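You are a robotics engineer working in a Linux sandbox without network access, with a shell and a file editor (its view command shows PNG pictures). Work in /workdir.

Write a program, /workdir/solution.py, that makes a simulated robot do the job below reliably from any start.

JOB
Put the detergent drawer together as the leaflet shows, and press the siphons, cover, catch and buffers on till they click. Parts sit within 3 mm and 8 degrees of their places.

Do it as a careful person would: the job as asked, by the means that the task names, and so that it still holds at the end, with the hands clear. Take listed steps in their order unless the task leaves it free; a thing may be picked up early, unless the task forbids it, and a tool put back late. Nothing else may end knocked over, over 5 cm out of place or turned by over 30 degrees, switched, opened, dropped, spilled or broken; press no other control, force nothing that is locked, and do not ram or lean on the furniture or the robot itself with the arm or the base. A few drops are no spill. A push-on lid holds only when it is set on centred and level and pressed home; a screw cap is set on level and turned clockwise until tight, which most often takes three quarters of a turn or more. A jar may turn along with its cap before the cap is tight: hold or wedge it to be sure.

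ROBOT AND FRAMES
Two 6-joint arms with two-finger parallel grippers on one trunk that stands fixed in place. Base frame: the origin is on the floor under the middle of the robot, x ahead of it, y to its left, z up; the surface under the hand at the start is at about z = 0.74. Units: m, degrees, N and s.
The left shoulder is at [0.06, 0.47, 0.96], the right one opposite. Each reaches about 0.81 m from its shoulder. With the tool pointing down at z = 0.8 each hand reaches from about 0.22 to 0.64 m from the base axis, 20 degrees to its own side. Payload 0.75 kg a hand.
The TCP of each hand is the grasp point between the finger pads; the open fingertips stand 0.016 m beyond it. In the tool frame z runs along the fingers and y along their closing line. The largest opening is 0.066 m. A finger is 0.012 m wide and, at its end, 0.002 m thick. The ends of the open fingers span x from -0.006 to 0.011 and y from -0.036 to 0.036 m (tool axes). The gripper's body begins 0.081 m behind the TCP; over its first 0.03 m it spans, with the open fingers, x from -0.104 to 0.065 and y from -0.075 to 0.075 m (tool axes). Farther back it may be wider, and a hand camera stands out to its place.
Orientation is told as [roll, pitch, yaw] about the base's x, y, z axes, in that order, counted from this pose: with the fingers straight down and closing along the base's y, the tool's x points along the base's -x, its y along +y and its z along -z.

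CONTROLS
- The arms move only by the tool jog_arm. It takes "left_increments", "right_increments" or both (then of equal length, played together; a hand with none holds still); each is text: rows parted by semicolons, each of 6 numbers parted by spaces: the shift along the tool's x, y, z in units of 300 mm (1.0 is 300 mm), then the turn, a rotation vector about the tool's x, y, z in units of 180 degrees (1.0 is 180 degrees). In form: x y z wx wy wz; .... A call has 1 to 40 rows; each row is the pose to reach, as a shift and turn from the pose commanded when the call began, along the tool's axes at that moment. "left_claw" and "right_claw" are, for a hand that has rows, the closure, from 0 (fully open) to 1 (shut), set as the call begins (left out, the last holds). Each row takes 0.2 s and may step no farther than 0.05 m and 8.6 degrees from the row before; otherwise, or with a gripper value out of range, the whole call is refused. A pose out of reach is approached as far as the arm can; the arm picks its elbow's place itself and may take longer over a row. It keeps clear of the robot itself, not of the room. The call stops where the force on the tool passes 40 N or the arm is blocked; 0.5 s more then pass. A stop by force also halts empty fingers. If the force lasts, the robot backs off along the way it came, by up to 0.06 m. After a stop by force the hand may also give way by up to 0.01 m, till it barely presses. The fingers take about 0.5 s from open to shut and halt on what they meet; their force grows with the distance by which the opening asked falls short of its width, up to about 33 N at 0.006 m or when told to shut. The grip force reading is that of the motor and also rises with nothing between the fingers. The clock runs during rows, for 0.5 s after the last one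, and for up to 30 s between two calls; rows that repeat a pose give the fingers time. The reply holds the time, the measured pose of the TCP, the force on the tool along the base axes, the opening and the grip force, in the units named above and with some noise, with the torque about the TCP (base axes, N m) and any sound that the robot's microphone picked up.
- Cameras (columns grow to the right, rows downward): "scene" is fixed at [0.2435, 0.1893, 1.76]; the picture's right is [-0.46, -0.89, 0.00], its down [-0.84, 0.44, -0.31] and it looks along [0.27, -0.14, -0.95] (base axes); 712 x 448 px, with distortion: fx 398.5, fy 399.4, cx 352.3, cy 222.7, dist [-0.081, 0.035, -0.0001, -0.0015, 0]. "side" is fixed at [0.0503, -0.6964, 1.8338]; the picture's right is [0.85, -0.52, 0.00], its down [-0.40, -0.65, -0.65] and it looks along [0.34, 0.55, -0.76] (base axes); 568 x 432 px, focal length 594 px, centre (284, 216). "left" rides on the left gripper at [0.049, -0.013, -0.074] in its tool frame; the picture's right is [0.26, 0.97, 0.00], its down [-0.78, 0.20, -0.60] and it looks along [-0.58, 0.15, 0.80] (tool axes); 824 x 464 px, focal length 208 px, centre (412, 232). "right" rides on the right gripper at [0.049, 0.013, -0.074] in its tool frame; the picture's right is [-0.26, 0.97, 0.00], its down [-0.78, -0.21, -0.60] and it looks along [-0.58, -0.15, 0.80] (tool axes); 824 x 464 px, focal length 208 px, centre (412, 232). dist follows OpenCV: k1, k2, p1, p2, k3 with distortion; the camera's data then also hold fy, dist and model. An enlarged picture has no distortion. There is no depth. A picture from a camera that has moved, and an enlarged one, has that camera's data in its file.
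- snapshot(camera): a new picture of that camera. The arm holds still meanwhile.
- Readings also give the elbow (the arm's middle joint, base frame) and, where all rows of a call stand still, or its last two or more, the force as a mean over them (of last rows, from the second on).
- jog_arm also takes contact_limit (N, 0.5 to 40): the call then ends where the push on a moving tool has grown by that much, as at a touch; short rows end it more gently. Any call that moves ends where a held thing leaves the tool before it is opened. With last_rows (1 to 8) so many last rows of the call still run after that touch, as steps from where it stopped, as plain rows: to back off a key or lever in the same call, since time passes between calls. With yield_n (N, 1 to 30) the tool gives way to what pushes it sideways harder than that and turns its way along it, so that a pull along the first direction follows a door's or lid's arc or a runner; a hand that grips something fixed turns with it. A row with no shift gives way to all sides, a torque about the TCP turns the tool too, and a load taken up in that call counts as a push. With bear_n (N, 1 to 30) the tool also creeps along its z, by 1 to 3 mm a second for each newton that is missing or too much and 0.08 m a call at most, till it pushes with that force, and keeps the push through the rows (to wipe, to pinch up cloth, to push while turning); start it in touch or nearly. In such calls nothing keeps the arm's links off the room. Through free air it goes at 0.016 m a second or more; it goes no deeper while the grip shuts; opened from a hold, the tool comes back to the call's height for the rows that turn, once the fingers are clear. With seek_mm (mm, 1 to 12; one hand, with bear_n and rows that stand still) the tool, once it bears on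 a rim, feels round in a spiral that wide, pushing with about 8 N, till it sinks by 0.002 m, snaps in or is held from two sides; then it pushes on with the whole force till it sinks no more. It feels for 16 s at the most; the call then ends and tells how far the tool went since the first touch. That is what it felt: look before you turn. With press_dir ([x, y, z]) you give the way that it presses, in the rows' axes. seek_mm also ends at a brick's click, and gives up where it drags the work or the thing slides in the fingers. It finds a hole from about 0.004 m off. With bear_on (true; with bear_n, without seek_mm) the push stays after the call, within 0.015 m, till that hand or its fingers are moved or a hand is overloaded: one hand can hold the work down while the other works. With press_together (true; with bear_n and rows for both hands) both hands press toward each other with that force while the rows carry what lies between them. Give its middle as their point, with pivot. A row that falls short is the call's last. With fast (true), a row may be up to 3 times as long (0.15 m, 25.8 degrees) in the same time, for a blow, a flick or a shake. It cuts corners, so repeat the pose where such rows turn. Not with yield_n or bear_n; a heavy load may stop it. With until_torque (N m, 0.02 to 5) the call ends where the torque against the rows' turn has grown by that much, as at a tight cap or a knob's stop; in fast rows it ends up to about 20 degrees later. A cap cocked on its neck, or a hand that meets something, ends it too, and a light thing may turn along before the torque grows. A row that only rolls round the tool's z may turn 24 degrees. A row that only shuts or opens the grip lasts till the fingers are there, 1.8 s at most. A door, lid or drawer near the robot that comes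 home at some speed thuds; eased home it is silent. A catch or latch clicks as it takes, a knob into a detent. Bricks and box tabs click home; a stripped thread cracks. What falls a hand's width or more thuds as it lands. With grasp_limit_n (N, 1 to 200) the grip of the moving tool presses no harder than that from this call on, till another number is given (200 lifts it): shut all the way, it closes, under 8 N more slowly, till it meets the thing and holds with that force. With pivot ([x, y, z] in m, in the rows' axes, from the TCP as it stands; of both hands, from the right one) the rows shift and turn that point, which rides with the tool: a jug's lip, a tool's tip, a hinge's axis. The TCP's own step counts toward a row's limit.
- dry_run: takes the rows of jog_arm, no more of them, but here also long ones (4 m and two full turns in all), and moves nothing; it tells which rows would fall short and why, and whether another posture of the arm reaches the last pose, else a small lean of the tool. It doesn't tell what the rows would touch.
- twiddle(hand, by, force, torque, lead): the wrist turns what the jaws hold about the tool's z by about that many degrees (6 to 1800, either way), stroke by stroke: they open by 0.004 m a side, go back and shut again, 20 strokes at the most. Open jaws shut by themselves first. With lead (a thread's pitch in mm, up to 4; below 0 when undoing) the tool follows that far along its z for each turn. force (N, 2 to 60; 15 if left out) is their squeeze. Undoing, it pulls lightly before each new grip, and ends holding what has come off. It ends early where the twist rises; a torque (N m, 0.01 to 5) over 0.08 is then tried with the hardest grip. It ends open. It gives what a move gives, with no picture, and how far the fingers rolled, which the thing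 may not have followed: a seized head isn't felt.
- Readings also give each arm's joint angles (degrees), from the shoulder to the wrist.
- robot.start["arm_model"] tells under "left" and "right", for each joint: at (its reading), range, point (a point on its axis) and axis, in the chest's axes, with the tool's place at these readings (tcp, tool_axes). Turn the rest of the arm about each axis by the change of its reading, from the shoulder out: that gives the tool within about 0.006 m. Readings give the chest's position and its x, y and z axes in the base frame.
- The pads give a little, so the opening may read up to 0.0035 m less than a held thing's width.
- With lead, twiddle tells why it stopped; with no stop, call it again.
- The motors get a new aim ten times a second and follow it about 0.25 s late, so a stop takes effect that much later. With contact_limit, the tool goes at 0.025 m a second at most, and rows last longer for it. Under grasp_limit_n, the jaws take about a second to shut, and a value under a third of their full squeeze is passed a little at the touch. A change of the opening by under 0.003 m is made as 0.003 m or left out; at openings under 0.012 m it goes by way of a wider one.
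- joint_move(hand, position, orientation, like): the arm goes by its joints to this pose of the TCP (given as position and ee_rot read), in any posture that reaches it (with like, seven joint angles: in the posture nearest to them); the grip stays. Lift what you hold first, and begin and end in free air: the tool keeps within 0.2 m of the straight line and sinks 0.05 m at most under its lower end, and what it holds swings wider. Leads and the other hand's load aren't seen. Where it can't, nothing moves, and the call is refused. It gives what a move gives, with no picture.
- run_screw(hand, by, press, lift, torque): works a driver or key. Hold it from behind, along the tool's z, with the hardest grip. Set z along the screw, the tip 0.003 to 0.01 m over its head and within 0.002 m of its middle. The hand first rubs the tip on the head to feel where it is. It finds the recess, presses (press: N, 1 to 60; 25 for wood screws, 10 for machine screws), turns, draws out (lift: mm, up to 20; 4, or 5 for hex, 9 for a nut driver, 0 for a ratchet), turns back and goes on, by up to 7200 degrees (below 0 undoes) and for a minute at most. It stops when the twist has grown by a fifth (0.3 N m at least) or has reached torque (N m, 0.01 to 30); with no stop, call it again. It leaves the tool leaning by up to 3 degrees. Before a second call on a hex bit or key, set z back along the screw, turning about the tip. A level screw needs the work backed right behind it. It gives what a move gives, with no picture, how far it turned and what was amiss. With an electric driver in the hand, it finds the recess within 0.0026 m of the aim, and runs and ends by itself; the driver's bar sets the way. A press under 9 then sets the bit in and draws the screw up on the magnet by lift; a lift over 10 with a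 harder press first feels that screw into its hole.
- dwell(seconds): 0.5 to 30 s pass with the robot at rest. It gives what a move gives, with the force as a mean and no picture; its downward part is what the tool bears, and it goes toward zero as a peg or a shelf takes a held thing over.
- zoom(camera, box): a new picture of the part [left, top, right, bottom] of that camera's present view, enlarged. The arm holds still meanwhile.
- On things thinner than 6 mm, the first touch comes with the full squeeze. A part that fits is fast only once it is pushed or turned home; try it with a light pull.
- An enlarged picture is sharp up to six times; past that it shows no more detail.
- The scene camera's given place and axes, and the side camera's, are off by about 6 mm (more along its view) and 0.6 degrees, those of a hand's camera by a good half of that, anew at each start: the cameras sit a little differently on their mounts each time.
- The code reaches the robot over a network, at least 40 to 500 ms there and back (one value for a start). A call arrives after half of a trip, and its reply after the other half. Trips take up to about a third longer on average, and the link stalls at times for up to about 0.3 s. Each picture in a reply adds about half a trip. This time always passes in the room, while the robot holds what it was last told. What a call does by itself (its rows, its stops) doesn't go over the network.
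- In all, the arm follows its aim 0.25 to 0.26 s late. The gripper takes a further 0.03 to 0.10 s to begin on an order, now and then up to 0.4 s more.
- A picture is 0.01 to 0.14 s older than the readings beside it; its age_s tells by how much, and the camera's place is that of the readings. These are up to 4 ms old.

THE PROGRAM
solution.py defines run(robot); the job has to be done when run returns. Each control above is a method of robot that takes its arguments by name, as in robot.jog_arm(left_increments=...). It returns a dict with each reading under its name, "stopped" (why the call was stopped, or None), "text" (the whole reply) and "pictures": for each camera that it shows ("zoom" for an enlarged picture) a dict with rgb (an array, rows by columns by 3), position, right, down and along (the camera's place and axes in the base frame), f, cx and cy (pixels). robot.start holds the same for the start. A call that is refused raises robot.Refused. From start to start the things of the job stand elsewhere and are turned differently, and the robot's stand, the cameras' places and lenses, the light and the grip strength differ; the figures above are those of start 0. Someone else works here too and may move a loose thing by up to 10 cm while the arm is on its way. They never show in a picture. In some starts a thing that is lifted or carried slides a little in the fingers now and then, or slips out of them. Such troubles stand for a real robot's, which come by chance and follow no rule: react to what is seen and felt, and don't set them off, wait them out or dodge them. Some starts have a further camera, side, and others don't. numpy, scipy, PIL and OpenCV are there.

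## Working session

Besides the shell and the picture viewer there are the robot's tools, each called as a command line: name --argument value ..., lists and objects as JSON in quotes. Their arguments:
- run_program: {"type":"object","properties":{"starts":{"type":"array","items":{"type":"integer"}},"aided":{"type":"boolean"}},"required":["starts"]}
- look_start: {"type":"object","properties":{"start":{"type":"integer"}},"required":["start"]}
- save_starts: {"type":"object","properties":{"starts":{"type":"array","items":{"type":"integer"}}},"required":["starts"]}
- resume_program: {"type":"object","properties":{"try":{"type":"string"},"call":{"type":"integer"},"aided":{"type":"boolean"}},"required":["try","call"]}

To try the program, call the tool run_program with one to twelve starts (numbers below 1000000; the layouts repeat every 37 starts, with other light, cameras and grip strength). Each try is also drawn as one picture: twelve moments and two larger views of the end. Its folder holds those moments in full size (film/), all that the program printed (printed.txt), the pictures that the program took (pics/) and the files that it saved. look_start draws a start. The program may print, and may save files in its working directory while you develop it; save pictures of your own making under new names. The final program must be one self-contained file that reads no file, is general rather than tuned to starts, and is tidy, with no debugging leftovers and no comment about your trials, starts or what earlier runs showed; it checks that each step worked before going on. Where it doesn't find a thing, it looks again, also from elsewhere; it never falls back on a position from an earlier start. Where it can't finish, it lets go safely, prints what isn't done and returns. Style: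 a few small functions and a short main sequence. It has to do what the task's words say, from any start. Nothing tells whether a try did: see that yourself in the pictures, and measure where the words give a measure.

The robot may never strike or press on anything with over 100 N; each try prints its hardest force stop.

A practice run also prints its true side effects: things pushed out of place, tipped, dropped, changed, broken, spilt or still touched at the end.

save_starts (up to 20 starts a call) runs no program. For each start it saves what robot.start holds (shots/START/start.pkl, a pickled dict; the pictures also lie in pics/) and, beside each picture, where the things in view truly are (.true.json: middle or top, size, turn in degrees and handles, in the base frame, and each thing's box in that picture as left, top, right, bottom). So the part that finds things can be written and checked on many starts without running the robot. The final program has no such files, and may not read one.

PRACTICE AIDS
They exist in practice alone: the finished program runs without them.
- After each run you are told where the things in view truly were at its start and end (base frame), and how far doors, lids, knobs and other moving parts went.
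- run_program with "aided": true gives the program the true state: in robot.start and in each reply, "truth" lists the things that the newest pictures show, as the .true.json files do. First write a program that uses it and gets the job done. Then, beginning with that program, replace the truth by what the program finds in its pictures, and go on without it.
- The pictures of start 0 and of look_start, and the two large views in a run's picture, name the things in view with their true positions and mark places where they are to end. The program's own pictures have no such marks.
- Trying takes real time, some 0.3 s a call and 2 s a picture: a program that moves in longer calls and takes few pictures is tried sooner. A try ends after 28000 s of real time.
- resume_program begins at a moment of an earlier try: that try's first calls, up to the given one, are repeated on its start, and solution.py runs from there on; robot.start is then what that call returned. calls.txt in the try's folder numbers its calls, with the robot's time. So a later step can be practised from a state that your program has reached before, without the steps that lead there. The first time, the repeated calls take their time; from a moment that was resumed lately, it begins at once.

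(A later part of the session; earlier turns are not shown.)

```bash
cd /workdir; cat src/50_arm*
```

```text
# ---------------------------------------------------------------- the arms

UPPER_ARM, FOREARM, HAND = np.array([0.05955, 0, 0.3]), 0.3, 0.1997
LIMITS = np.radians([[-170, -95, 27, -165, 12, -170], [170, 68.5, 165, 165, 120, 170]])
STIFFNESS = np.array([43, 265, 227, 10, 37, 10.4])
DOWN = np.diag([-1.0, 1, -1])
WIDEST = 0.066


def about_y(angle):
    c, s = np.cos(angle), np.sin(angle)
    return np.array([[c, 0, s], [0, 1, 0], [-s, 0, c]])


def about_z(angle):
    c, s = np.cos(angle), np.sin(angle)
    return np.array([[c, -s, 0], [s, c, 0], [0, 0, 1]])


def chain(q):
    """The tool's pose from the shoulder, and each joint's axis and a point on it."""
    waist = about_z(q[0])
    fore = waist @ about_y(q[1] + q[2])
    rolled = fore @ about_z(q[3])
    tool = rolled @ about_y(q[4]) @ about_z(q[5])
    elbow = waist @ about_y(q[1]) @ UPPER_ARM
    wrist = elbow + FOREARM * fore[:, 2]
    axes = np.array([Z, waist[:, 1], waist[:, 1], fore[:, 2], rolled[:, 1], tool[:, 2]])
    return pose(wrist + HAND * tool[:, 2], tool), axes, np.array([0 * Z, 0 * Z, elbow, wrist, wrist, wrist])


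def joints_of(T):
    """The joint angles for a pose of the tool from the shoulder; out of reach the elbow is straight."""
    wrist = T[:3, 3] - HAND * T[:3, 2]
    upper, crank = np.linalg.norm(UPPER_ARM), np.arctan2(UPPER_ARM[0], UPPER_ARM[2])
    bend = np.arccos(np.clip((wrist @ wrist - upper ** 2 - FOREARM ** 2) / (2 * upper * FOREARM), -1, 1))
    lean = np.arctan2(np.hypot(*wrist[:2]), wrist[2]) - np.arctan2(FOREARM * np.sin(bend), upper + FOREARM * np.cos(bend))
    waist = np.arctan2(wrist[1], wrist[0])
    M = (about_z(waist) @ about_y(lean + bend)).T @ T[:3, :3]
    return np.array([waist, lean - crank, bend + crank, np.arctan2(M[1, 2], M[0, 2]), np.arccos(np.clip(M[2, 2], -1, 1)),
                     np.arctan2(M[2, 1], -M[2, 0])])


def gravity(q):
    """The torques of the arm's own weight."""
    T, axes, points = chain(q)
    centres = np.array([points[2] / 2, (points[2] + points[3]) / 2, points[3] + 0.08 * T[:3, 2]])
    weights = np.array([7.8, 6.9, 8.8]) * (np.arange(6)[:, None] < [2, 4, 6])
    levers = weights @ centres - weights.sum(1)[:, None] * points
    return levers[:, 0] * axes[:, 1] - levers[:, 1] * axes[:, 0]


def rows_for(a, b):
    step = gap(chain(b)[0], chain(a)[0])
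    return int(max(np.linalg.norm(step[:3]) / 0.044, np.linalg.norm(step[3:]) / (7.4 * DEG))) + 1


class Kinematics:
    """Where the tool truly is for the joint readings: offsets and sag of the joints, nudges of tool and base."""
    SPREAD = np.r_[[0.04] * 6, 1e-6, 0.005, 0.005, 0.01, 0.01, 1e-6, [0.0007] * 3, [0.005] * 3, 0.01, 0.01, 0.003, [0.004] * 3]

    def __init__(self, shoulder, errors):
        self.errors = errors
        self.offsets, self.sag, tool, base = (errors * self.SPREAD).reshape(4, 6)
        self.base, self.tip = nudged(pose(shoulder), base), nudged(np.eye(4), tool)

    def tool(self, q):
        return self.base @ chain(q + self.offsets + self.sag * gravity(q))[0] @ self.tip

    def joints(self, T, rounds=3):
        q = true = joints_of(inv(self.base) @ T @ inv(self.tip)) - self.offsets
        for _ in range(rounds):
            q = true - self.sag * gravity(q)
        return q


def fingers(opening):
    half = opening / 2 / MM
    corners = [(x, half + y, z) for xs, ys, z in (((-2, 8), (0, 1.6), 16), ((-18.6, 16.9), (4.5, 22.5), -30))
               for x in xs for y in ys]
    return [Solid(np.multiply(corners, (1, side, 1)), BLACK, sharp=False) for side in SIDES]


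def knuckles(opening):
    """The fingers' roots, with some room to spare."""
    half = opening / 2 / MM
    corners = [(x, half + y, z) for xs, ys, z in (((-20, 18), (4, 24), -29), ((-31, 32), (5, 32), -51), ((-24, 24), (0, 36), -76))
               for x in xs for y in ys]
    return [Solid(np.multiply(corners, (1, side, 1)), BLACK) for side in SIDES]


class Arm:
    """One arm. It keeps the aim of its motors, and how far each joint trails it when moving down or up."""

    def __init__(self, robot, side):
        self.robot, self.side, start = robot, side, robot.start
        self.shoulder = np.add(start['chest position'], start['arm_model'][side]['point'][1])
        self.model = Kinematics(self.shoulder, np.zeros(24))
        self.lag = np.radians([[0.2, 2.1, 0.65, 0.1, 0.1, 0.1], [-0.2, 0.3, 0, -0.1, -0.1, -0.1]])
        self.read(start)
        self.mount = inv(self.tool) @ View(start['pictures'][side]).pose
        self.aim, self.held, self.grip = self.q, None, None
        self.rest = joints_of(pose((0.18, 0.08 * np.sign(self.shoulder[1]), 0.09), DOWN))

    @property
    def tool(self):
        return self.model.tool(self.q)

    def read(self, reply):
        turn = Rotation.from_euler('xyz', reply[f'{self.side}_ee_rot'], degrees=True).as_matrix() @ DOWN
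        self.q = joints_of(pose(reply[f'{self.side}_position'] - self.shoulder, turn))
        self.opening, self.reply = reply[f'{self.side}_gripper_width'], reply

    def start(self):
        """Go to the place of rest; from then on the aim of the motors is known."""
        self.read(self.robot.joint_move(hand=self.side, position=list(self.shoulder + chain(self.rest)[0][:3, 3]),
                                        orientation=[0, 0, 0]))
        self.aim = self.rest

    def play(self, aims, **options):
        """Send the motors through these aims, one a row unless that is too long a step."""
        aims = [q for a, b in zip([self.aim] + aims, aims) for q in np.linspace(a, b, rows_for(a, b) + 1)[1:]]
        for first in range(0, len(aims), 24):
            back = inv(chain(self.aim)[0])
            steps = [back @ chain(q)[0] for q in aims[first:first + 24]]
            rows = ';'.join(' '.join(f'{v:.6f}' for v in (*T[:3, 3] / 0.3, *rotvec(T[:3, :3]) / np.pi)) for T in steps)
            self.read(self.robot.jog_arm(**{f'{self.side}_increments': rows}, **options))
            self.aim = aims[first:first + 24][-1]
            if self.reply['stopped']:
                self.aim = self.q
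                raise Trouble(f'the {self.side} arm stopped: {self.reply["stopped"]}')

    def follow(self, path, free=True):
        """Take the joints along the path, leading each by its lag, and then ease off so that they rest."""
        ways = path[-1] - (path[-4] if len(path) > 12 else self.q)
        moving, side, joints = abs(ways) > 0.02 * DEG, (ways > 0).astype(int), np.arange(6)
        lag = np.where(moving, self.lag[side, joints], self.lag.mean(0))
        aims = [q - lag for q in path]
        self.play(aims + [aims[-1]] * 3 + [path[-1] - self.lag.mean(0)])
        if free:
            self.lag[side, joints] += moving * [0.8, 0.8, 0.8, 0.3, 0.3, 0.3] * np.clip(self.q - path[-1], -DEG, DEG)

    def move(self, goal, step=0.012, free=True):
        """Move the tool straight to the goal."""
        way = gap(goal, self.tool)
        count = int(max(np.linalg.norm(way[:3]) / step, np.linalg.norm(way[3:]) / (3 * DEG))) + 1
        path = np.array([self.model.joints(nudged(goal, way * (k / count - 1))) for k in range(1, count + 1)])
        if (path < LIMITS[0] - 4 * DEG).any() or (path > LIMITS[1] + np.radians([4, 1.5, 4, 4, 4, 4])).any():
            raise Trouble(f'the {self.side} arm does not reach')
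        self.follow(path, free)

    def settle(self, goal, tolerance, point=(0, 0, 0), tries=5):
        """Move to the goal until this point of the tool is within the tolerance sideways."""
        for _ in range(tries):
            self.move(goal)
            miss = apply(self.tool, point) - apply(goal, point)
            if np.linalg.norm(miss * [1, 1, 0.5]) < tolerance:
                return

    def relax(self):
        """Aim at where the arm is, so that it pushes on nothing."""
        self.play([self.q - self.lag.mean(0)] * 2)

    def push(self, point, force):
        """Push with this point of the tool, by the springs of the joints; tell whether something clicked."""
        T, axes, points = chain(self.q)
        torques = np.cross(axes, apply(T, point) - points) @ force
        aim = self.q - self.lag[(torques > 0).astype(int), np.arange(6)] + torques / STIFFNESS
        self.play(list(np.linspace(self.aim, aim, 4)[1:]) + [aim] * 2)
        return 'click' in self.reply['text']

    def open_to(self, opening):
        self.play([self.aim] * 4, **{f'{self.side}_claw': float(np.clip(1 - opening / WIDEST, 0, 1))})

    def view(self, points=None, most=3):
        """A view from the hand's camera: all of it, or enlarged round the points."""
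        if points is not None:
            return enlarged(self.robot, self.side, self.tool @ self.mount, points, most)
        view = View(self.robot.snapshot(camera=self.side)['pictures'][self.side])
        view.pose = self.tool @ self.mount
        return view

    def fit(self, view, solids, guess, spread, others=()):
        """Fit solids in a view from the hand, in which the fingers hide part of the scene."""
        return Fit([view], solids, guess, spread, [(fingers(self.opening), self.tool), *others],
                   veil=[(knuckles(self.opening), self.tool)], spacing=4)
```

```bash
cd /workdir; cat src/80_skills* src/70_cal*; cat dev/hooks.py dev/m2.py dev/build.sh dev/lg.sh
```

```text
# ---------------------------------------------------------------- handling the parts

TIP = np.array([[x, 0, 16] for x in (-2, 8)]) * MM
SHIFTS = np.array([(0, 0), (0, 0), (1.3, 0), (-1.3, 0), (0, 1.3), (0, -1.3), (2.5, 0), (-2.5, 0), (1.3, 1.3), (-1.3, -1.3),
                   (1.3, -1.3), (-1.3, 1.3)]) * MM


def look_at(arm, world, thing, spread, view=None):
    """Measure the thing's pose with the hand's camera."""
    view = view or arm.view(around(thing, thing.pose, 0.02))
    held = [(arm.held.solids, arm.tool @ arm.grip)] if arm.held else []
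    guess, shift = thing.pose, np.eye(4)
    for narrowing in (1, 0.5):
        others = [(solids, shift @ T) for solids, T in world.others(thing, arm.held)]
        fit = arm.fit(view, thing.solids, guess, spread * narrowing, others + held)
        guess, shift = fit.pose, fit.pose @ inv(thing.pose)
    if fit.score < 0.4 or fit.count < 12:
        raise Trouble(f'the {thing.name} is not where it was')
    world.put(thing, fit.pose)


def look_at_grip(arm, world, shift=2, turn=3):
    """Measure how the held part sits between the fingers."""
    part, tool = arm.held, arm.tool
    T = tool @ arm.grip
    spread = np.kron(np.eye(2), tool[:3, :3]) @ spread_of((shift, 0.5, shift), (0.7, turn, 1.5))
    spread[:3, 3:] = np.cross(spread[3:, 3:].T, T[:3, 3] - apply(tool, PINCH)).T
    fit = arm.fit(arm.view(around(part, T, 0.008), 6), part.solids, T, spread, world.others(part))
    if fit.score < 0.3:
        raise Trouble(f'the {part.name} is not in the fingers as it should be')
    arm.grip = inv(tool) @ fit.pose


def take_hold(arm, world, thing, plan):
    """Close the fingers on the thing, and check its width between them."""
    thing.pose = plan.start
    arm.open_to(opening_for(plan.width, 0.012))
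    travel(arm, world, arm.model.joints(raised(thing.pose @ plan.grasp, TIP)))
    look_at(arm, world, thing, spread_of((4, 4, 1.5), (0.3, 0.3, 3 * (thing.turns > 0))))
    goal = thing.pose @ plan.grasp
    arm.settle(shifted(goal, 0.016 * Z), 2 * MM)
    arm.settle(goal, 0.8 * MM)
    arm.open_to(0)
    if not plan.width - 4 * MM < arm.opening < plan.width + 2 * MM or arm.opening < 0.5 * MM:
        raise Trouble(f'the fingers did not close on the {thing.name}')
    arm.held, arm.grip = thing, inv(plan.grasp)


def pick(arm, world, part, plan):
    take_hold(arm, world, part, plan)
    arm.move(raised(arm.tool, apply(arm.grip, part.corners)), free=False)
    look_at_grip(arm, world)


def let_go(arm, world, width):
    """Open the fingers and lift them straight off."""
    arm.relax()
    world.put(arm.held, arm.tool @ arm.grip)
    arm.held = None
    arm.open_to(opening_for(width, 0.007))
    arm.move(raised(arm.tool, TIP))


def enter(arm, world, part, seat):
    """Bring the held part over its seat in the drawer, and lower it into its guides."""
    drawer = world.drawer

    def tool_at(height, shift=(0, 0, 0)):
        return shifted(drawer.pose @ shifted(seat, height * Z) @ inv(arm.grip), shift)

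    travel(arm, world, arm.model.joints(raised(tool_at(0), apply(arm.grip, part.corners))))
    look_at(arm, world, drawer, spread_of((4, 4, 2), (0.7, 0.7, 1.5)), arm.view())
    arm.move(tool_at(part.entry + 0.009))
    for ahead, across in SHIFTS:
        look_at_grip(arm, world, 1, 1.5)
        look_at(arm, world, drawer, spread_of((2, 2, 1.5), (0.5, 0.5, 0.7)), arm.view())
        forward = unit((arm.tool @ arm.mount)[:3, 2] * [1, 1, 0])
        shift = ahead * forward + across * np.cross(Z, forward)
        arm.settle(tool_at(part.entry + 0.004, shift), 0.6 * MM, arm.grip[:3, 3])
        arm.move(tool_at(part.entry - 0.008, shift), step=0.003, free=False)
        depth = part.entry - (inv(drawer.pose @ seat) @ arm.tool @ arm.grip)[2, 3]
        log('  tap', (inv(drawer.pose @ seat) @ arm.tool @ arm.grip)[:3, 3] * 1e3, 'depth %.1f' % (depth * 1e3))
        if depth > 0.0035:
            return
        arm.move(tool_at(part.entry + 0.009), free=False)
    raise Trouble(f'the {part.name} does not go into its guides')


def lower(arm, world, T, height):
    """Lower the held part along the drawer's upright till it is so high above the pose T."""
    up = world.drawer.pose[:3, 2]
    above = (apply(arm.tool, arm.grip[:3, 3]) - T[:3, 3]) @ up
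    arm.move(shifted(arm.tool, (height - above) * up), step=0.006, free=False)


def slide_drawer(arms, world, goal):
    """Take the drawer by its near wall and slide it to the goal."""
    drawer = world.drawer
    plan = plan_move(arms, world, drawer, drawer.pose, goal)
    if plan is None:
        raise Trouble('the drawer cannot be reached')
    arm = plan.arm
    take_hold(arm, world, drawer, plan)
    lag = arm.lag.copy()
    end = goal @ plan.grasp
    arm.move(pose([*arm.tool[:2, 3], end[2, 3] + 0.002], arm.tool[:3, :3]), free=False)
    arm.move(shifted(end, 0.002 * Z), step=0.008, free=False)
    arm.settle(shifted(end, 0.002 * Z), 4 * MM, tries=3)
    arm.lag = lag
    arm.move(shifted(arm.tool, -0.005 * Z), free=False)
    let_go(arm, world, plan.width)
    travel(arm, world, arm.rest)


def set_down(arm, world, plan):
    """Stand the held part on the table."""
    part = arm.held
    travel(arm, world, arm.model.joints(raised(plan.end @ inv(arm.grip), apply(arm.grip, part.corners))))
    look_at_grip(arm, world, 1, 1.5)
    arm.settle(shifted(plan.end, 0.008 * Z) @ inv(arm.grip), 2 * MM)
    arm.move(shifted(plan.end, -0.003 * Z) @ inv(arm.grip), step=0.003, free=False)
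    let_go(arm, world, plan.width)
    part.pose = plan.end


def free_places(world, part, reserved=()):
    """Poses for the part on bare table, those in easiest reach first."""
    relief = Relief(world.others(part) + list(reserved), part.radius + 0.028)
    places = grid((0.33, 0.56), (-0.44, 0.45), 0.02).reshape(-1, 3)
    places = [p for p in places if relief.headroom(np.eye(4), [p]) > -0.001]
    places.sort(key=lambda p: abs(p[0] - 0.42) + 0.5 * abs(p[1] - 0.3 * np.sign(part.pose[1, 3])))
    yaws = [yaw_of(world.drawer.pose @ part.seat), yaw_of(part.pose), yaw_of(part.pose) + np.pi / 2][:3 if part.turns else 1]
    return [pose(p, about_z(yaw)) for p in places[:12:3] for yaw in yaws]


def carry(arms, world, plan, part):
    """Rest the other arm, and pick the part up by the plan."""
    for arm in arms:
        if arm is not plan.arm and abs(arm.q - arm.rest).max() > 5 * DEG:
            travel(arm, world, arm.rest)
    pick(plan.arm, world, part, plan)


def clear_way(arms, world, goal):
    """Set aside the parts that stand where the drawer is to slide."""
    drawer = world.drawer
    lane = [([box((-150, 150), (-90, 90), (0, 50), WHITE)], shifted(goal, (drawer.pose - goal)[:3, 3] * k)) for k in (0, 0.5, 1)]
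    relief = Relief(lane, 8 * MM)
    for part in world.parts:
        if not part.seated and relief.headroom(part.pose, part.corners) < -0.01:
            plans = (plan_move(arms, world, part, part.pose, T) for T in free_places(world, part, lane))
            plan = next(filter(None, plans))
            carry(arms, world, plan, part)
            set_down(plan.arm, world, plan)


def plan_seating(arms, world, part, start):
    return plan_move(arms, world, part, start, world.drawer.pose @ part.seat, part.early)


def install(arm, world, part, plan):
    """Put the held part into the drawer."""
    seat = inv(world.drawer.pose) @ plan.end
    enter(arm, world, part, seat)
    lower(arm, world, world.drawer.pose @ seat, part.early or -0.002)
    log('  lowered', gap(arm.tool @ arm.grip, world.drawer.pose @ seat) * [1e3, 1e3, 1e3, 57, 57, 57])
    if part.clicks and not part.early:
        for force in (5, 10, 15, 20, 25, 30):
            clicked = arm.push(arm.grip[:3, 3], -force * world.drawer.pose[:3, 2])
            log('  push', force, clicked, arm.reply[arm.side + '_force'], gap(arm.tool @ arm.grip, world.drawer.pose @ seat) * [1e3, 1e3, 1e3, 57, 57, 57])
            if clicked:
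                log(arm.reply['text'][-200:])
                break
    let_go(arm, world, plan.width)
    part.pose, part.seated = world.drawer.pose @ seat, True


def assemble(arms, world, part):
    plan = plan_seating(arms, world, part, part.pose)
    if plan is None:
        slot = [world.drawer.pose @ other.seat for other in world.parts if other is not part and other.grips == part.grips
                and other.base and not other.seated]
        for via in slot + free_places(world, part):
            first = plan_seating(arms, world, part, via) and plan_move(arms, world, part, part.pose, via)
            if first:
                carry(arms, world, first, part)
                if any(via is T for T in slot):
                    install(first.arm, world, part, first)
                    part.seated = False
                else:
                    set_down(first.arm, world, first)
                break
        plan = plan_seating(arms, world, part, part.pose)
    log('PLAN', part.name, plan.arm.side, 'cost %.1f' % plan.cost, 'lean %.0f' % np.degrees(np.arcsin(plan.grasp[2, 0])), plan.grasp[:3, 3] * 1e3, plan.width)
    carry(arms, world, plan, part)
    install(plan.arm, world, part, plan)

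# ---------------------------------------------------------------- calibrating an arm

def find_mount(arm):
    """Measure where the camera sits on the hand, from the outline of the fingers."""
    for opening in (0.04, 0.016):
        arm.open_to(opening)
        shape = fingers(arm.opening)
        view = arm.view(apply(arm.tool, np.concatenate([s.corners for s in shape])))
        fit = Fit([view], shape, arm.tool, spread_of([4 if opening > 0.03 else 1] * 3, [0.2] * 3),
                  veil=[(knuckles(arm.opening), arm.tool)])
        if fit.score > 0.5:
            arm.mount = inv(fit.pose) @ view.pose


def lookouts(arm, target):
    """Joint angles from which the camera faces the target, in varied postures."""
    bearing = np.arctan2(*(target - arm.shoulder)[1::-1])
    outward = np.sign(arm.shoulder[1])
    for swing, reach, height, lean, roll, twist in ((0, 0.44, 0.2, 8, 0, 0), (-18, 0.52, 0.15, 25, 15, 20), (-3, 0.58, 0.14, 12, -20, -25),
                                                    (15, 0.56, 0.15, 30, 0, 10), (28, 0.5, 0.17, 10, 20, -15),
                                                    (8, 0.5, 0.13, -5, -10, 30)):
        place = np.r_[(arm.shoulder + about_z(bearing + outward * swing * DEG) @ X * reach)[:2], TABLE + height]
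        heading = np.arctan2(*(target - place)[1::-1]) + outward * twist * DEG
        turn = about_z(heading) @ about_y(-lean * DEG) @ rot(outward * roll * DEG * X) @ DOWN
        yield np.clip(arm.model.joints(pose(place, turn)), LIMITS[0] + 5 * DEG, LIMITS[1] - 5 * DEG)


def sighting(arm, world, q, view, shift, turn):
    """The pose of the camera by the drawer and its mat in the view, and the weights of that measure."""
    tool = arm.model.tool(q)
    view.pose, T = tool @ arm.mount, world.drawer.pose
    mat = [Solid(apply(inv(T) @ world.mat.pose, solid.corners) / MM, DARK) for solid in world.mat.solids]
    carry = np.eye(6)
    carry[:3, 3:] = np.cross(T[:3, 3] - view.pose[:3, 3], np.eye(3))
    fit = Fit([view], world.drawer.solids + mat, T, carry @ spread_of([shift] * 3, [turn] * 3),
              veil=[(fingers(arm.opening) + knuckles(arm.opening), tool)], spacing=3)
    doubt = np.linalg.inv(carry.T @ fit.information @ carry + np.eye(6)) + spread_of([0.5] * 3, [0.12] * 3) ** 2
    return (q, T @ inv(fit.pose) @ view.pose, np.linalg.cholesky(np.linalg.inv(doubt)).T) if fit.score > 0.45 else None


def learn(arm, sightings):
    """Fit the arm's errors to the sightings; give the number of sightings that agree."""
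    def misses(errors):
        model = Kinematics(arm.shoulder, errors)
        return np.concatenate([errors] + [weights @ gap(seen, model.tool(q) @ arm.mount) for q, seen, weights in sightings])

    sightings = [s for s in sightings if s is not None]
    result = least_squares(misses, arm.model.errors, loss='soft_l1', f_scale=2, xtol=1e-3)
    arm.model = Kinematics(arm.shoulder, result.x)
    return (np.linalg.norm(result.fun[24:].reshape(-1, 6), axis=1) < 7).sum()


def calibrate(arm, world):
    """Look at the drawer from several postures, and learn from that where the tool truly is."""
    find_mount(arm)
    arm.open_to(WIDEST)
    shots, sightings = [], []
    for goal in lookouts(arm, world.drawer.pose[:3, 3]):
        travel(arm, world, goal)
        shots.append((arm.q, arm.view()))
        sightings.append(sighting(arm, world, *shots[-1], *((8, 2) if any(sightings) else (12, 3.5))))
        learn(arm, sightings)
    agreeing = learn(arm, [sighting(arm, world, *shot, 3, 0.7) for shot in shots])
    travel(arm, world, arm.rest)
    if agreeing < 4:
        raise Trouble(f'the {arm.side} arm could not be calibrated')

# ======== DEV HOOKS
import time, pickle, sys, traceback
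np.set_printoptions(precision=2, suppress=True, linewidth=200)
_N = [0]; LOG = open('log.txt', 'w'); _T0 = time.time(); _R = [None]
def log(*a): print('%4.0f' % (time.time() - _T0), *a, file=LOG, flush=True)
def overlay(view, solids, T, others, veil):
    im = np.ascontiguousarray(view.rgb.astype(np.uint8)[:, :, ::-1])
    e = Edges(view, solids, T, list(others), list(veil), 4, 4)
    if e.count:
        for p, tt in zip(e.pixels, e.matches(T, 1.0)[1]):
            cv2.circle(im, (int(p[0] * 16), int(p[1] * 16)), 14, (0, 200, 0) if tt > 0.3 else (0, 0, 255), -1, cv2.LINE_AA, 4)
    return im
_init = Fit.__init__
def _fit(self, views, solids, guess, spread, others=(), veil=(), **kw):
    t = time.time(); _init(self, views, solids, guess, spread, others, veil, **kw); _N[0] += 1
    f = sys._getframe(1)
    while f.f_code.co_name.startswith('<'): f = f.f_back
    th = f.f_locals.get('thing') or f.f_locals.get('part'); g = gap(self.pose, guess)
    log('  fit', _N[0], f.f_code.co_name, th.name if th else '', 's%.2f n%d' % (self.score, self.count), (g[:3] * 1e3).round(1), (g[3:] / DEG).round(1), '%.1fs' % (time.time() - t))
    for k, v in enumerate(views): cv2.imwrite('f%03d_%d.jpg' % (_N[0], k), overlay(v, solids, self.pose, others, veil), [1, 90])
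Fit.__init__ = _fit
_follow = Arm.follow
def _fol(self, path, free=True):
    _follow(self, path, free); g = gap(self.tool, self.model.tool(path[-1]))
    log('   move', self.side[0], len(path), 'q', np.degrees(path[-1]).round(), 'err', (g[:3] * 1e3).round(1), 'dq', np.degrees(self.q - path[-1]), '' if free else 'F %s' % self.reply[self.side + '_force'])
Arm.follow = _fol
_learn = learn
def learn(arm, sightings):
    t = time.time(); n = _learn(arm, sightings); S = [s for s in sightings if s is not None]
    r = np.array([gap(seen @ inv(arm.mount), arm.model.tool(q)) for q, seen, w in S]).reshape(-1, 6)
    log('  learn', n, len(S), 'mm', np.linalg.norm(r[:, :3], axis=1) * 1e3, 'deg', np.linalg.norm(r[:, 3:], axis=1) / DEG, 'off', arm.model.offsets / DEG, '%.1fs' % (time.time() - t))
    return n
class Proxy:
    """Counts calls; keeps the first start for resumed runs."""
    def __init__(self, robot, start=None): self.robot = robot; self.start = start or robot.start; self.Refused = robot.Refused; self.n = 0
    def __getattr__(self, k):
        if k.startswith('__'): raise AttributeError(k)
        def call(**kw):
            self.n += 1; r = getattr(self.robot, k)(**kw)
            if r.get('stopped'): log('STOPPED', r['stopped'])
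            extra = [l for l in r['text'].split('\n') if l and 'joints allow' not in l and not l.startswith(('left_', 'right_', 'time_s', 'chest'))]
            if extra and k == 'jog_arm': log('TEXT', extra)
            return r
        return call
def checkpoint(name, robot, world, scene, arms):
    st = dict(n=robot.n, start=robot.start, things={t.name: (t.pose, getattr(t, 'seated', None)) for t in world.things}, eye=scene.eye,
              arms=[{k: v for k, v in a.__dict__.items() if k not in ('robot', 'model', 'held')} | {'errors': a.model.errors} for a in arms])
    pickle.dump(st, open('cp_%s.pkl' % name.replace(' ', '_'), 'wb')); log('CHECKPOINT', name, 'call', robot.n)
def restore(path, real):
    st = pickle.load(open(path, 'rb')); robot = Proxy(real, st['start']); robot.n = st['n']; world = World(); scene = Scene(robot, world); scene.eye = st['eye']
    for t in world.things: t.pose, t.seated = st['things'][t.name]
    arms = [Arm(robot, s) for s in ('left', 'right')]
    for a, d in zip(arms, st['arms']): e = d.pop('errors'); a.__dict__.update(d); a.model = Kinematics(a.shoulder, e)
    return robot, world, scene, arms
RESUME = None
def run(real):
    if RESUME: robot, world, scene, arms = restore(RESUME, real)
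    else:
        robot = Proxy(real); world = World(); scene = Scene(robot, world); arms = [Arm(robot, s) for s in ('left', 'right')]
        for a in arms: a.start()
        scene.level(); scene.survey()
        print('missing', [t.name for t in world.things if t.pose is None])
        for a in arms: calibrate(a, world)
        checkpoint('cal', robot, world, scene, arms)
    try:
        if world.drawer.pose[0, 3] > world.mat.pose[0, 3] - 0.05:
            goal = shifted(world.drawer.pose, -0.14 * world.drawer.pose[:3, 1])
            clear_way(arms, world, goal); slide_drawer(arms, world, goal)
            fit = scene.measure(world.drawer, world.drawer.pose, 2, 1.5); world.put(world.drawer, fit.pose)
            checkpoint('drag', robot, world, scene, arms)
        for part in world.parts:
            if not part.seated:
                assemble(arms, world, part); checkpoint(part.name, robot, world, scene, arms)
    except Trouble as t:
        print('TROUBLE', t); log(traceback.format_exc())
    print('real %.0f' % (time.time() - _T0), [p.name for p in world.parts if p.seated])
#!/bin/bash
# usage: build.sh [main file]   (no argument: final program)
cd /workdir; if [ -z "$1" ]; then cat src/*.py > solution.py; else cat src/*.py dev/hooks.py $1 > solution.py; fi; python3 -m py_compile solution.py && wc -l solution.py
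#!/bin/bash
# lg.sh RUN FROM [N] [TO]: compact log from a pattern on
awk -v a="$2" -v b="${4:-ZZZZ}" '$0~a{f=1} f{print} f&&$0~b{exit}' /workdir/runs/$1/log.txt | grep -v 'joints allow' | sed 's/  */ /g; s/\[ /[/g; s/\. / /g; s/\.\]/]/g; s/ [0-9.]*s$//' | cut -c1-170 | head -${3:-60}
```

```bash
cd /workdir; cat src/20_vision* src/40_survey*
```

```text
# ---------------------------------------------------------------- fitting shapes to pictures

class View:
    """A picture without distortion, and the pose of its camera (x right, y down, z along)."""

    def __init__(self, picture):
        self.f, self.centre = picture['f'], np.array([picture['cx'], picture['cy']]) - 0.5
        left, _, right = np.linalg.svd(np.c_[picture['right'], picture['down'], picture['along']])
        self.pose = pose(picture['position'], left @ right)
        self.rgb = np.ascontiguousarray(picture['rgb'], np.float32)
        self.size = np.array(self.rgb.shape[1::-1])
        self.smooth = cv2.GaussianBlur(self.rgb, (0, 0), 0.7)

    def project(self, points):
        local = apply(inv(self.pose), points)
        return self.centre + self.f * local[..., :2] / np.maximum(local[..., 2:], 1e-3)

    def rays(self, pixels):
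        flat = (np.asarray(pixels, float) - self.centre) / self.f
        return unit(flat @ self.pose[:3, :2].T + self.pose[:3, 2])

    def on_level(self, pixels, height):
        rays = self.rays(pixels)
        return self.pose[:3, 3] + rays * (height - self.pose[2, 3]) / rays[..., 2:]

    def inside(self, pixels, border=0):
        return ((pixels >= border) & (pixels <= self.size - 1 - border)).all(-1)

    def colours(self, pixels):
        grid = pixels.astype(np.float32)
        return cv2.remap(self.smooth, grid[..., 0], grid[..., 1], cv2.INTER_CUBIC, borderMode=cv2.BORDER_REPLICATE)


def cast(things, eye, rays):
    """Depth, plain colour and normal of what the rays meet first among the (solids, pose) pairs."""
    depth = np.full(len(rays), 9.0)
    colour, normal = np.tile(np.array(GREY, float), (len(rays), 1)), np.tile(Z, (len(rays), 1))
    for solids, T in things:
        local_eye, local_rays = apply(inv(T), eye), rays @ T[:3, :3]
        for solid in solids:
            which, reach, normals = solid.hit(local_eye, local_rays)
            nearer = reach < depth[which]
            which = which[nearer]
            depth[which], colour[which], normal[which] = reach[nearer], solid.colour, normals[nearer] @ T[:3, :3].T
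    return depth, colour, normal


def edge_points(view, solids, T, spacing):
    """Points along the edges that face the camera, their directions, and each one's share of a pixel spacing."""
    eye = apply(inv(T), view.pose[:3, 3])
    ends = np.concatenate([solid.corners[solid.outline(eye)] for solid in solids])
    lengths = np.linalg.norm(ends[:, 1] - ends[:, 0], axis=1)
    counts = np.ceil(lengths / (0.25 * MM)).astype(int)
    edge = np.repeat(np.arange(len(ends)), counts)
    along = (np.arange(len(edge)) - np.repeat(np.cumsum(counts) - counts, counts) + 0.5) / counts[edge]
    steps = ((ends[:, 1] - ends[:, 0]) / counts[:, None])[edge]
    points = ends[edge, 0] + steps * (along * counts[edge])[:, None]
    pixels = view.project(apply(T, points))
    runs = view.project(apply(T, points + steps)) - pixels
    seen = view.inside(pixels, 3) & (apply(inv(view.pose) @ T, points)[:, 2] > 0.01)
    walked = np.cumsum(np.linalg.norm(runs, axis=1) * seen) // spacing
    pick = np.nonzero(np.diff(walked, prepend=0))[0]
    return points[pick], pixels[pick], unit(runs[pick])


class Edges:
    """The visible edges of a shape in a view, with how well the picture matches across each of them."""

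    def __init__(self, view, solids, T, others, veil, reach, spacing):
        self.view, self.reach = view, reach
        local, pixels, runs = edge_points(view, solids, T, spacing)
        across = runs[:, ::-1] * [1, -1]
        eye = view.pose[:3, 3]
        rays = view.rays(np.concatenate([pixels + 0.8 * across, pixels - 0.8 * across]))
        depth, colour, normal = (np.stack(np.split(a, 2)) for a in cast([(solids, T)] + others, eye, rays))
        distance = np.linalg.norm(apply(T, local) - eye, axis=1)
        shade = colour * (0.8 + 0.2 * normal[..., 2:])
        contrast = shade[0] - shade[1]
        step = np.abs(depth[0] - depth[1]) > 0.002 + 12 * distance / view.f
        differ = step | (np.abs(colour[0] - colour[1]).sum(1) > 0) | ((normal[0] * normal[1]).sum(1) < 0.8)
        keep = differ & (depth.max(0) > distance - 0.0005 - 2 * distance / view.f)
        keep &= cast(veil, eye, view.rays(pixels))[0] > distance
        self.local, self.pixels, self.across, self.runs = local[keep], pixels[keep], across[keep], runs[keep]
        self.contrast = contrast[keep]
        self.count = keep.sum()
        if self.count:
            self.measure()

    def measure(self):
        offsets = np.arange(-2 * self.reach - 1, 2 * self.reach + 2) / 2
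        line = self.pixels[:, None] + offsets[:, None] * self.across[:, None]
        profile = sum(self.view.colours(line + k * self.runs[:, None]) for k in (-1.5, 0, 1.5)) / 3
        slope = profile[:, 2:] - profile[:, :-2]
        slope /= np.sqrt(profile[:, 1:-1].mean(2, keepdims=True) / 128 + 0.1)
        size = np.linalg.norm(self.contrast, axis=1)
        signed = np.maximum(np.einsum('nsk,nk->ns', slope, unit(self.contrast)), 0)
        unsigned = np.abs(slope.sum(2)) / 3 ** 0.5
        self.plain = size > 120
        self.strength = np.where((size > 40)[:, None], np.maximum(signed, 0.25 * unsigned * ~self.plain[:, None]),
                                 0.6 * unsigned)
        peak = (self.strength >= maximum_filter1d(self.strength, 5, axis=1)) & self.view.inside(line[:, 1:-1], 1)
        peak[:, [0, -1]] = False
        half = np.clip(0.12 * size, 7, 20)[:, None]
        self.merit = peak * self.strength ** 2 / (self.strength ** 2 + half ** 2)
        before, after = np.roll(self.strength, 1, 1), np.roll(self.strength, -1, 1)
        self.places = offsets[1:-1] + 0.25 * (before - after) / np.minimum(before - 2 * self.strength + after, -1e-6)

    def moves(self, T):
        """How far each edge point moves across its edge, in pixels, per nudge of the shape."""
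        arms = self.local @ T[:3, :3].T
        local = apply(inv(self.view.pose), arms + T[:3, 3])
        lean = -(self.across * local[:, :2]).sum(1) / local[:, 2]
        pull = self.view.f / local[:, 2:] * np.c_[self.across, lean] @ self.view.pose[:3, :3].T
        return np.c_[pull, np.cross(arms, pull)]

    def offsets(self, T):
        return ((self.view.project(apply(T, self.local)) - self.pixels) * self.across).sum(1)

    def matches(self, T, width):
        """For each edge point, the way to its likeliest edge in the picture and the trust in that edge."""
        ways = self.places - self.offsets(T)[:, None]
        trust = self.merit * np.exp(-0.5 * np.minimum((ways / width) ** 2, 50))
        best = np.arange(self.count), trust.argmax(1)
        return ways[best], trust[best]


def search(edges, T, spread, rng):
    """The best nudge within the spread (6 x n), by sampling ever more narrowly."""
    moves = np.concatenate([e.moves(T) for e in edges]) @ spread
    merit = np.concatenate([e.merit for e in edges])
    rows = np.arange(len(merit))
    middle = merit.shape[1] // 2
    draws = rng.normal(size=(1500, spread.shape[1]))
    draws[0] = 0
    blur = np.median(np.linalg.norm(moves, axis=1)) / 2.5
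    metric = moves.T @ moves / len(moves)
    while True:
        blur = max(blur, 0.8)
        table = np.minimum(gaussian_filter1d(merit, 2 * blur, axis=1, mode='constant') * 5 * blur, 1)
        table[:, [0, -1]] = table.mean()
        slots = np.clip(np.rint(2 * draws @ moves.T).astype(int) + middle, 0, 2 * middle)
        score = table[rows, slots].mean(1) - 0.004 * (draws ** 2).sum(1)
        best = draws[np.argsort(-score)[:30]]
        if blur == 0.8:
            return spread @ best[0]
        jitter = np.linalg.cholesky(np.linalg.inv(metric * len(metric) / blur ** 2 + 6 * np.eye(len(metric))))
        draws = np.r_[best, np.repeat(best, 20, 0) + rng.normal(size=(600, len(metric))) @ jitter.T]
        blur *= 0.75


class Fit:
    """The pose at which a shape matches the views, starting from a guess with a spread (6 x n).

    others are (solids, pose) pairs that hide the shape or lie behind it; veil are those that only hide it.
    score is the share of the clear edges that were found; information is that of the pictures alone.
    """

    def __init__(self, views, solids, guess, spread, others=(), veil=(), spacing=5, wide=True):
        self.pose, self.score, self.count, self.information = guess, 0, 0, np.zeros((6, 6))
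        self.views, self.solids, self.others, self.veil = views, solids, list(others), list(veil)
        rng = np.random.default_rng(0)
        for narrowing in (1, 0.35)[:2 * wide]:
            edges = self.edges(2 * spacing, 4)
            if edges:
                sizes = np.concatenate([np.linalg.norm(e.moves(self.pose) @ spread, axis=1) for e in edges])
                edges = self.edges(2 * spacing, int(np.clip(3 * narrowing * np.quantile(sizes, 0.8), 5, 70)))
                self.pose = nudged(self.pose, search(edges, self.pose, spread * narrowing, rng))
        for widths in ((2.5, 2, 1.5, 1.5), (1.5, 1, 1, 1)):
            self.last = self.edges(spacing, 6)
            for width in widths if self.last else ():
                self.refine(guess, spread, width)

    def edges(self, spacing, reach):
        found = [Edges(v, self.solids, self.pose, self.others, self.veil, reach, spacing) for v in self.views]
        return [e for e in found if e.count > 3]

    def refine(self, guess, spread, width):
        moves = np.concatenate([e.moves(self.pose) for e in self.last])
        ways, trust = map(np.concatenate, zip(*[e.matches(self.pose, width) for e in self.last]))
        weight = np.where(np.concatenate([e.plain for e in self.last]), 1, 0.4)
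        self.score, self.count = trust @ weight / weight.sum(), trust @ weight
        weight = weight * trust / (1 + self.count / 40) / 0.5 ** 2
        self.information = moves.T @ (moves * weight[:, None])
        pull = moves.T @ (weight * ways) + self.information @ gap(self.pose, guess)
        amounts = np.linalg.solve(spread.T @ self.information @ spread + np.eye(spread.shape[1]), spread.T @ pull)
        self.pose = nudged(guess, spread @ amounts)


# ---------------------------------------------------------------- finding things with the scene camera

AREA = (0.26, 0.98), (-0.62, 0.62)
KINDS = {GREY: 0, WHITE: 1, STEEL: 2, DARK: 2, BLACK: 2, TEAL: 2, WOOD: 3, ORANGE: 3, YELLOW: 4, GREEN: 5, PINK: 6, BLUE: 7}
SHADES = {GREY: (0.68, 0.85, 1.05), WHITE: (0.8, 1.1), STEEL: (0.5,), WOOD: (0.5, 0.7, 0.9), YELLOW: (0.55, 0.75, 1)}


def grid(xs, ys, step, height=TABLE):
    return np.stack(np.meshgrid(np.arange(*xs, step), np.arange(*ys, step), [height], indexing='ij'), -1)[:, :, 0]


def spread_of(shift, turn):
    """A spread along the axes, from mm and degrees."""
    return np.diag(np.r_[np.multiply(shift, MM), np.multiply(turn, DEG)])


def kinds_of(rgb):
    """The kinds of the nearest known colours, on a table that looks GREY; hue counts for more than shade."""
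    def tones(colours):
        logs = np.log(np.asarray(colours) + 8.0)
        return logs - 0.65 * logs.mean(-1, keepdims=True)

    samples, kinds = zip(*[(np.multiply(colour, shade) + gloss, kind) for colour, kind in KINDS.items()
                           for shade in SHADES.get(colour, (0.6, 0.85))
                           for gloss in ((0, 45) if np.ptp(colour) > 100 and shade > 0.75 else (0,))])
    return np.array(kinds, np.uint8)[cKDTree(tones(samples)).query(tones(rgb))[1]]


def middle(polygon):
    moments = cv2.moments(polygon)
    return np.array([moments['m10'], moments['m01']], np.float32) / max(moments['m00'], 1e-9)


class TopView:
    """A view of the table laid out flat (x down, y to the right), sorted into kinds of colour."""
    STEP = 1.5 * MM

    def __init__(self, view):
        self.eye, points = view.pose[:3, 3], grid(*AREA, self.STEP)
        pixels = view.project(points)
        rgb, seen = np.maximum(view.colours(pixels), 1), view.inside(pixels)
        x, y = points[..., 0], points[..., 1]
        terms = np.stack([x ** i * y ** j for i in range(3) for j in range(4 - i)], -1)
        bare = seen & (x > 0.3) & (x < 0.8) & (abs(y) < 0.55)
        light = np.median(rgb[bare], axis=0)
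        for tolerance in (0.2, 0.12, 0.08, 0.06):
            use = bare & (abs(np.log(rgb / light)).max(-1) < tolerance)
            light = np.exp(terms @ np.linalg.lstsq(terms[use][::7], np.log(rgb[use][::7]), rcond=None)[0])
        self.first, self.kinds = points[0, 0], kinds_of(rgb / light * GREY) * seen

    def place(self, cells):
        return self.first + np.insert(np.asarray(cells, float)[..., ::-1], 2, 0, axis=-1) * self.STEP

    def outline(self, corners):
        """The polygon of cells that these corner points hide from the camera."""
        rays = corners - self.eye
        shadow = self.eye + rays * (TABLE - self.eye[2]) / rays[:, 2:]
        return cv2.convexHull(((shadow - self.first)[:, 1::-1] / self.STEP).astype(np.float32))

    def erase(self, thing, wholly=False):
        """Rub out what a thing that has been found accounts for."""
        for solid in thing.solids:
            polygon, covered = np.rint(self.outline(apply(thing.pose, solid.corners))).astype(np.int32), np.zeros_like(self.kinds)
            cv2.polylines(cv2.fillConvexPoly(covered, polygon, 1), [polygon], True, 1, 5)
            self.kinds[(covered > 0) & (wholly | (self.kinds == KINDS.get(tuple(solid.colour))))] = 0

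    def blobs(self, thing):
        """Outlines of the patches that have the thing's main colour, with gaps of up to thing.patchy closed."""
        size = int(thing.patchy / self.STEP) | 1
        mask = (self.kinds == KINDS[tuple(thing.solids[0].colour)]).astype(np.uint8)
        mask = cv2.morphologyEx(mask, cv2.MORPH_CLOSE, cv2.getStructuringElement(cv2.MORPH_ELLIPSE, (size, size)))
        return cv2.findContours(mask, cv2.RETR_EXTERNAL, cv2.CHAIN_APPROX_NONE)[0]

    def candidates(self, thing, rest):
        """For each patch, how well the outline of the thing at rest covers it at best, and at what pose."""
        corners = apply(rest, thing.corners[ConvexHull(thing.corners).vertices])
        found = []
        for blob in self.blobs(thing):
            patch = cv2.convexHull(blob).astype(np.float32)
            area, centre = cv2.contourArea(patch), self.place(middle(patch))
            tries = []
            for yaw in np.arange(0, 180, 3) * DEG if area > 8 else ():
                polygon = self.outline(corners @ rot(-yaw * Z) + centre)
                shift, own = middle(patch) - middle(polygon), cv2.contourArea(polygon)
                common = cv2.intersectConvexConvex(patch, polygon + shift)[0]
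                tries.append((common / (area + own - common), pose(self.place(middle(patch) + shift), rot(yaw * Z)) @ rest))
            found += sorted(tries, key=lambda pair: -pair[0])[:1]
        return found

    def leaflet_pose(self, leaflet):
        """The pose of the leaflet, from the near edge of the largest white patch."""
        edge = self.place(max(self.blobs(leaflet), key=cv2.contourArea)[:, 0])
        votes = []
        for yaw in np.arange(-30, 30, 0.5) * DEG:
            depth = edge @ rot(yaw * Z)[:, 0]
            front = depth < np.median(depth)
            counts, bounds = np.histogram(depth[front], np.arange(0, 1.2, 0.004))
            votes.append((counts.max(), yaw, bounds[counts.argmax()] + 0.002))
        _, yaw, foot = max(votes)
        local = edge @ rot(yaw * Z)
        along = local[abs(local[:, 0] - foot) < 0.004, 1]
        return pose(rot(yaw * Z) @ [foot, np.median(along), TABLE], rot(yaw * Z))


def enlarged(robot, camera, eye_pose, points, most=6):
    """A view of these points by the named camera, which is at eye_pose, enlarged at most so many times."""
    lens = robot.start['pictures'][camera]
    local = apply(inv(eye_pose), points)
    flat = local[:, :2] / np.maximum(local[:, 2:], 0.01)
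    squares = np.minimum((flat ** 2).sum(1, keepdims=True), 1.5)
    k1, k2 = lens.get('dist', (0, 0))[:2]
    pixels = [lens['cx'], lens['cy']] + lens['f'] * flat * (1 + k1 * squares + k2 * squares ** 2)
    size = np.array(lens['rgb'].shape[1::-1])
    low, high = np.clip(pixels.min(0), 0, size), np.clip(pixels.max(0), 0, size)
    span = size * np.clip(((high - low) / size).max(), 1 / most, 1)
    corner = np.clip((low + high - span) / 2, 0, size - span)
    view = View(robot.zoom(camera=camera, box=[int(v) for v in (*corner, *(corner + span))])['pictures']['zoom'])
    view.pose = eye_pose
    return view


def around(thing, T, margin):
    """The corners of a box round the thing."""
    bounds = np.c_[thing.corners.min(0) - [margin, margin, 0], thing.corners.max(0) + [margin, margin, 0]]
    return apply(T, list(itertools.product(*bounds)))


class Scene:
    """The fixed camera, which finds things on the table."""

    def __init__(self, robot, world):
        self.robot, self.world = robot, world
        self.eye = View(robot.start['pictures']['scene']).pose

    def view(self, points, most=6):
        return enlarged(self.robot, 'scene', self.eye, points, most)

    def guesses(self, thing, T):
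        """The poses to try for a thing that seems to be at T: turned about, and set into a holder's slot."""
        for holder in self.world.holders:
            for y in (-0.024, 0.024) if thing.base == holder.solids[0].corners[:, 2].max() and holder.pose is not None else ():
                slot = holder.pose @ pose((0, y, thing.base))
                if np.linalg.norm(slot[:3, 3] - T[:3, 3]) < 0.022:
                    T = slot
        sides = np.ptp(thing.corners, axis=0)[:2]
        quarters = range(0, 4 // thing.turns, 1 if sides.max() < 1.5 * sides.min() else 2) if thing.turns else (0,)
        return [nudged(T, np.r_[0, 0, 0, k * np.pi / 2 * Z]) for k in quarters]

    def measure(self, thing, T, height=0.7, tilt=0):
        """The best fit of the thing near T, in an enlarged picture."""
        view = self.view(around(thing, T, 0.025))
        turn = min(8, 0.005 / thing.radius / DEG) * (thing.turns > 0)
        spread = spread_of((6, 6, height), (tilt, tilt, turn))
        others = self.world.others(thing)
        return max((Fit([view], thing.solids, guess, spread, others, spacing=4) for guess in self.guesses(thing, T)),
                   key=lambda fit: fit.score * fit.count)

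    def search(self, thing, top, **freedom):
        """Find the thing among the patches of the top view; tell whether that worked."""
        thing.pose = None
        for overlap, T in sorted(top.candidates(thing, pose(thing.base * Z)), key=lambda pair: -pair[0])[:3]:
            fit = self.measure(thing, T, **freedom)
            if overlap > 0.15 and fit.score > 0.4:
                thing.pose = fit.pose
                top.erase(thing)
                return True
        return False

    def top_view(self, ys=(-0.52, 0.54)):
        """The table between these y, without the things whose places are known."""
        top = TopView(self.view([(x, y, TABLE) for x in (0.28, 0.82) for y in ys]))
        for thing in self.world.things:
            if thing.pose is not None:
                top.erase(thing, wholly=thing is self.world.leaflet)
        return top

    def level(self):
        """Correct the camera's pose, so that the drawer lies level at its known height."""
        drawer = self.world.drawer
        if not self.search(drawer, self.top_view(), height=12, tilt=0.6):
            raise Trouble('the drawer is not to be seen')
        level = pose([*drawer.pose[:2, 3], TABLE + drawer.base], rot(yaw_of(drawer.pose) * Z))
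        self.eye, drawer.pose = level @ inv(drawer.pose) @ self.eye, level

    def survey(self):
        """Find the things whose places are not known, looking closer for those that do not show at first."""
        world = self.world
        by_size = sorted(world.parts, key=lambda part: -np.ptp(part.corners, axis=0).prod())
        for ys in ((-0.52, 0.54), (-0.6, -0.1), (-0.25, 0.25), (0.1, 0.6)):
            missing = [thing for thing in [world.drawer, world.mat] + world.holders + by_size if thing.pose is None]
            if missing:
                top = self.top_view(ys)
                if world.leaflet.pose is None:
                    world.leaflet.pose = top.leaflet_pose(world.leaflet)
                    top.erase(world.leaflet, wholly=True)
                for thing in missing:
                    self.search(thing, top)
```

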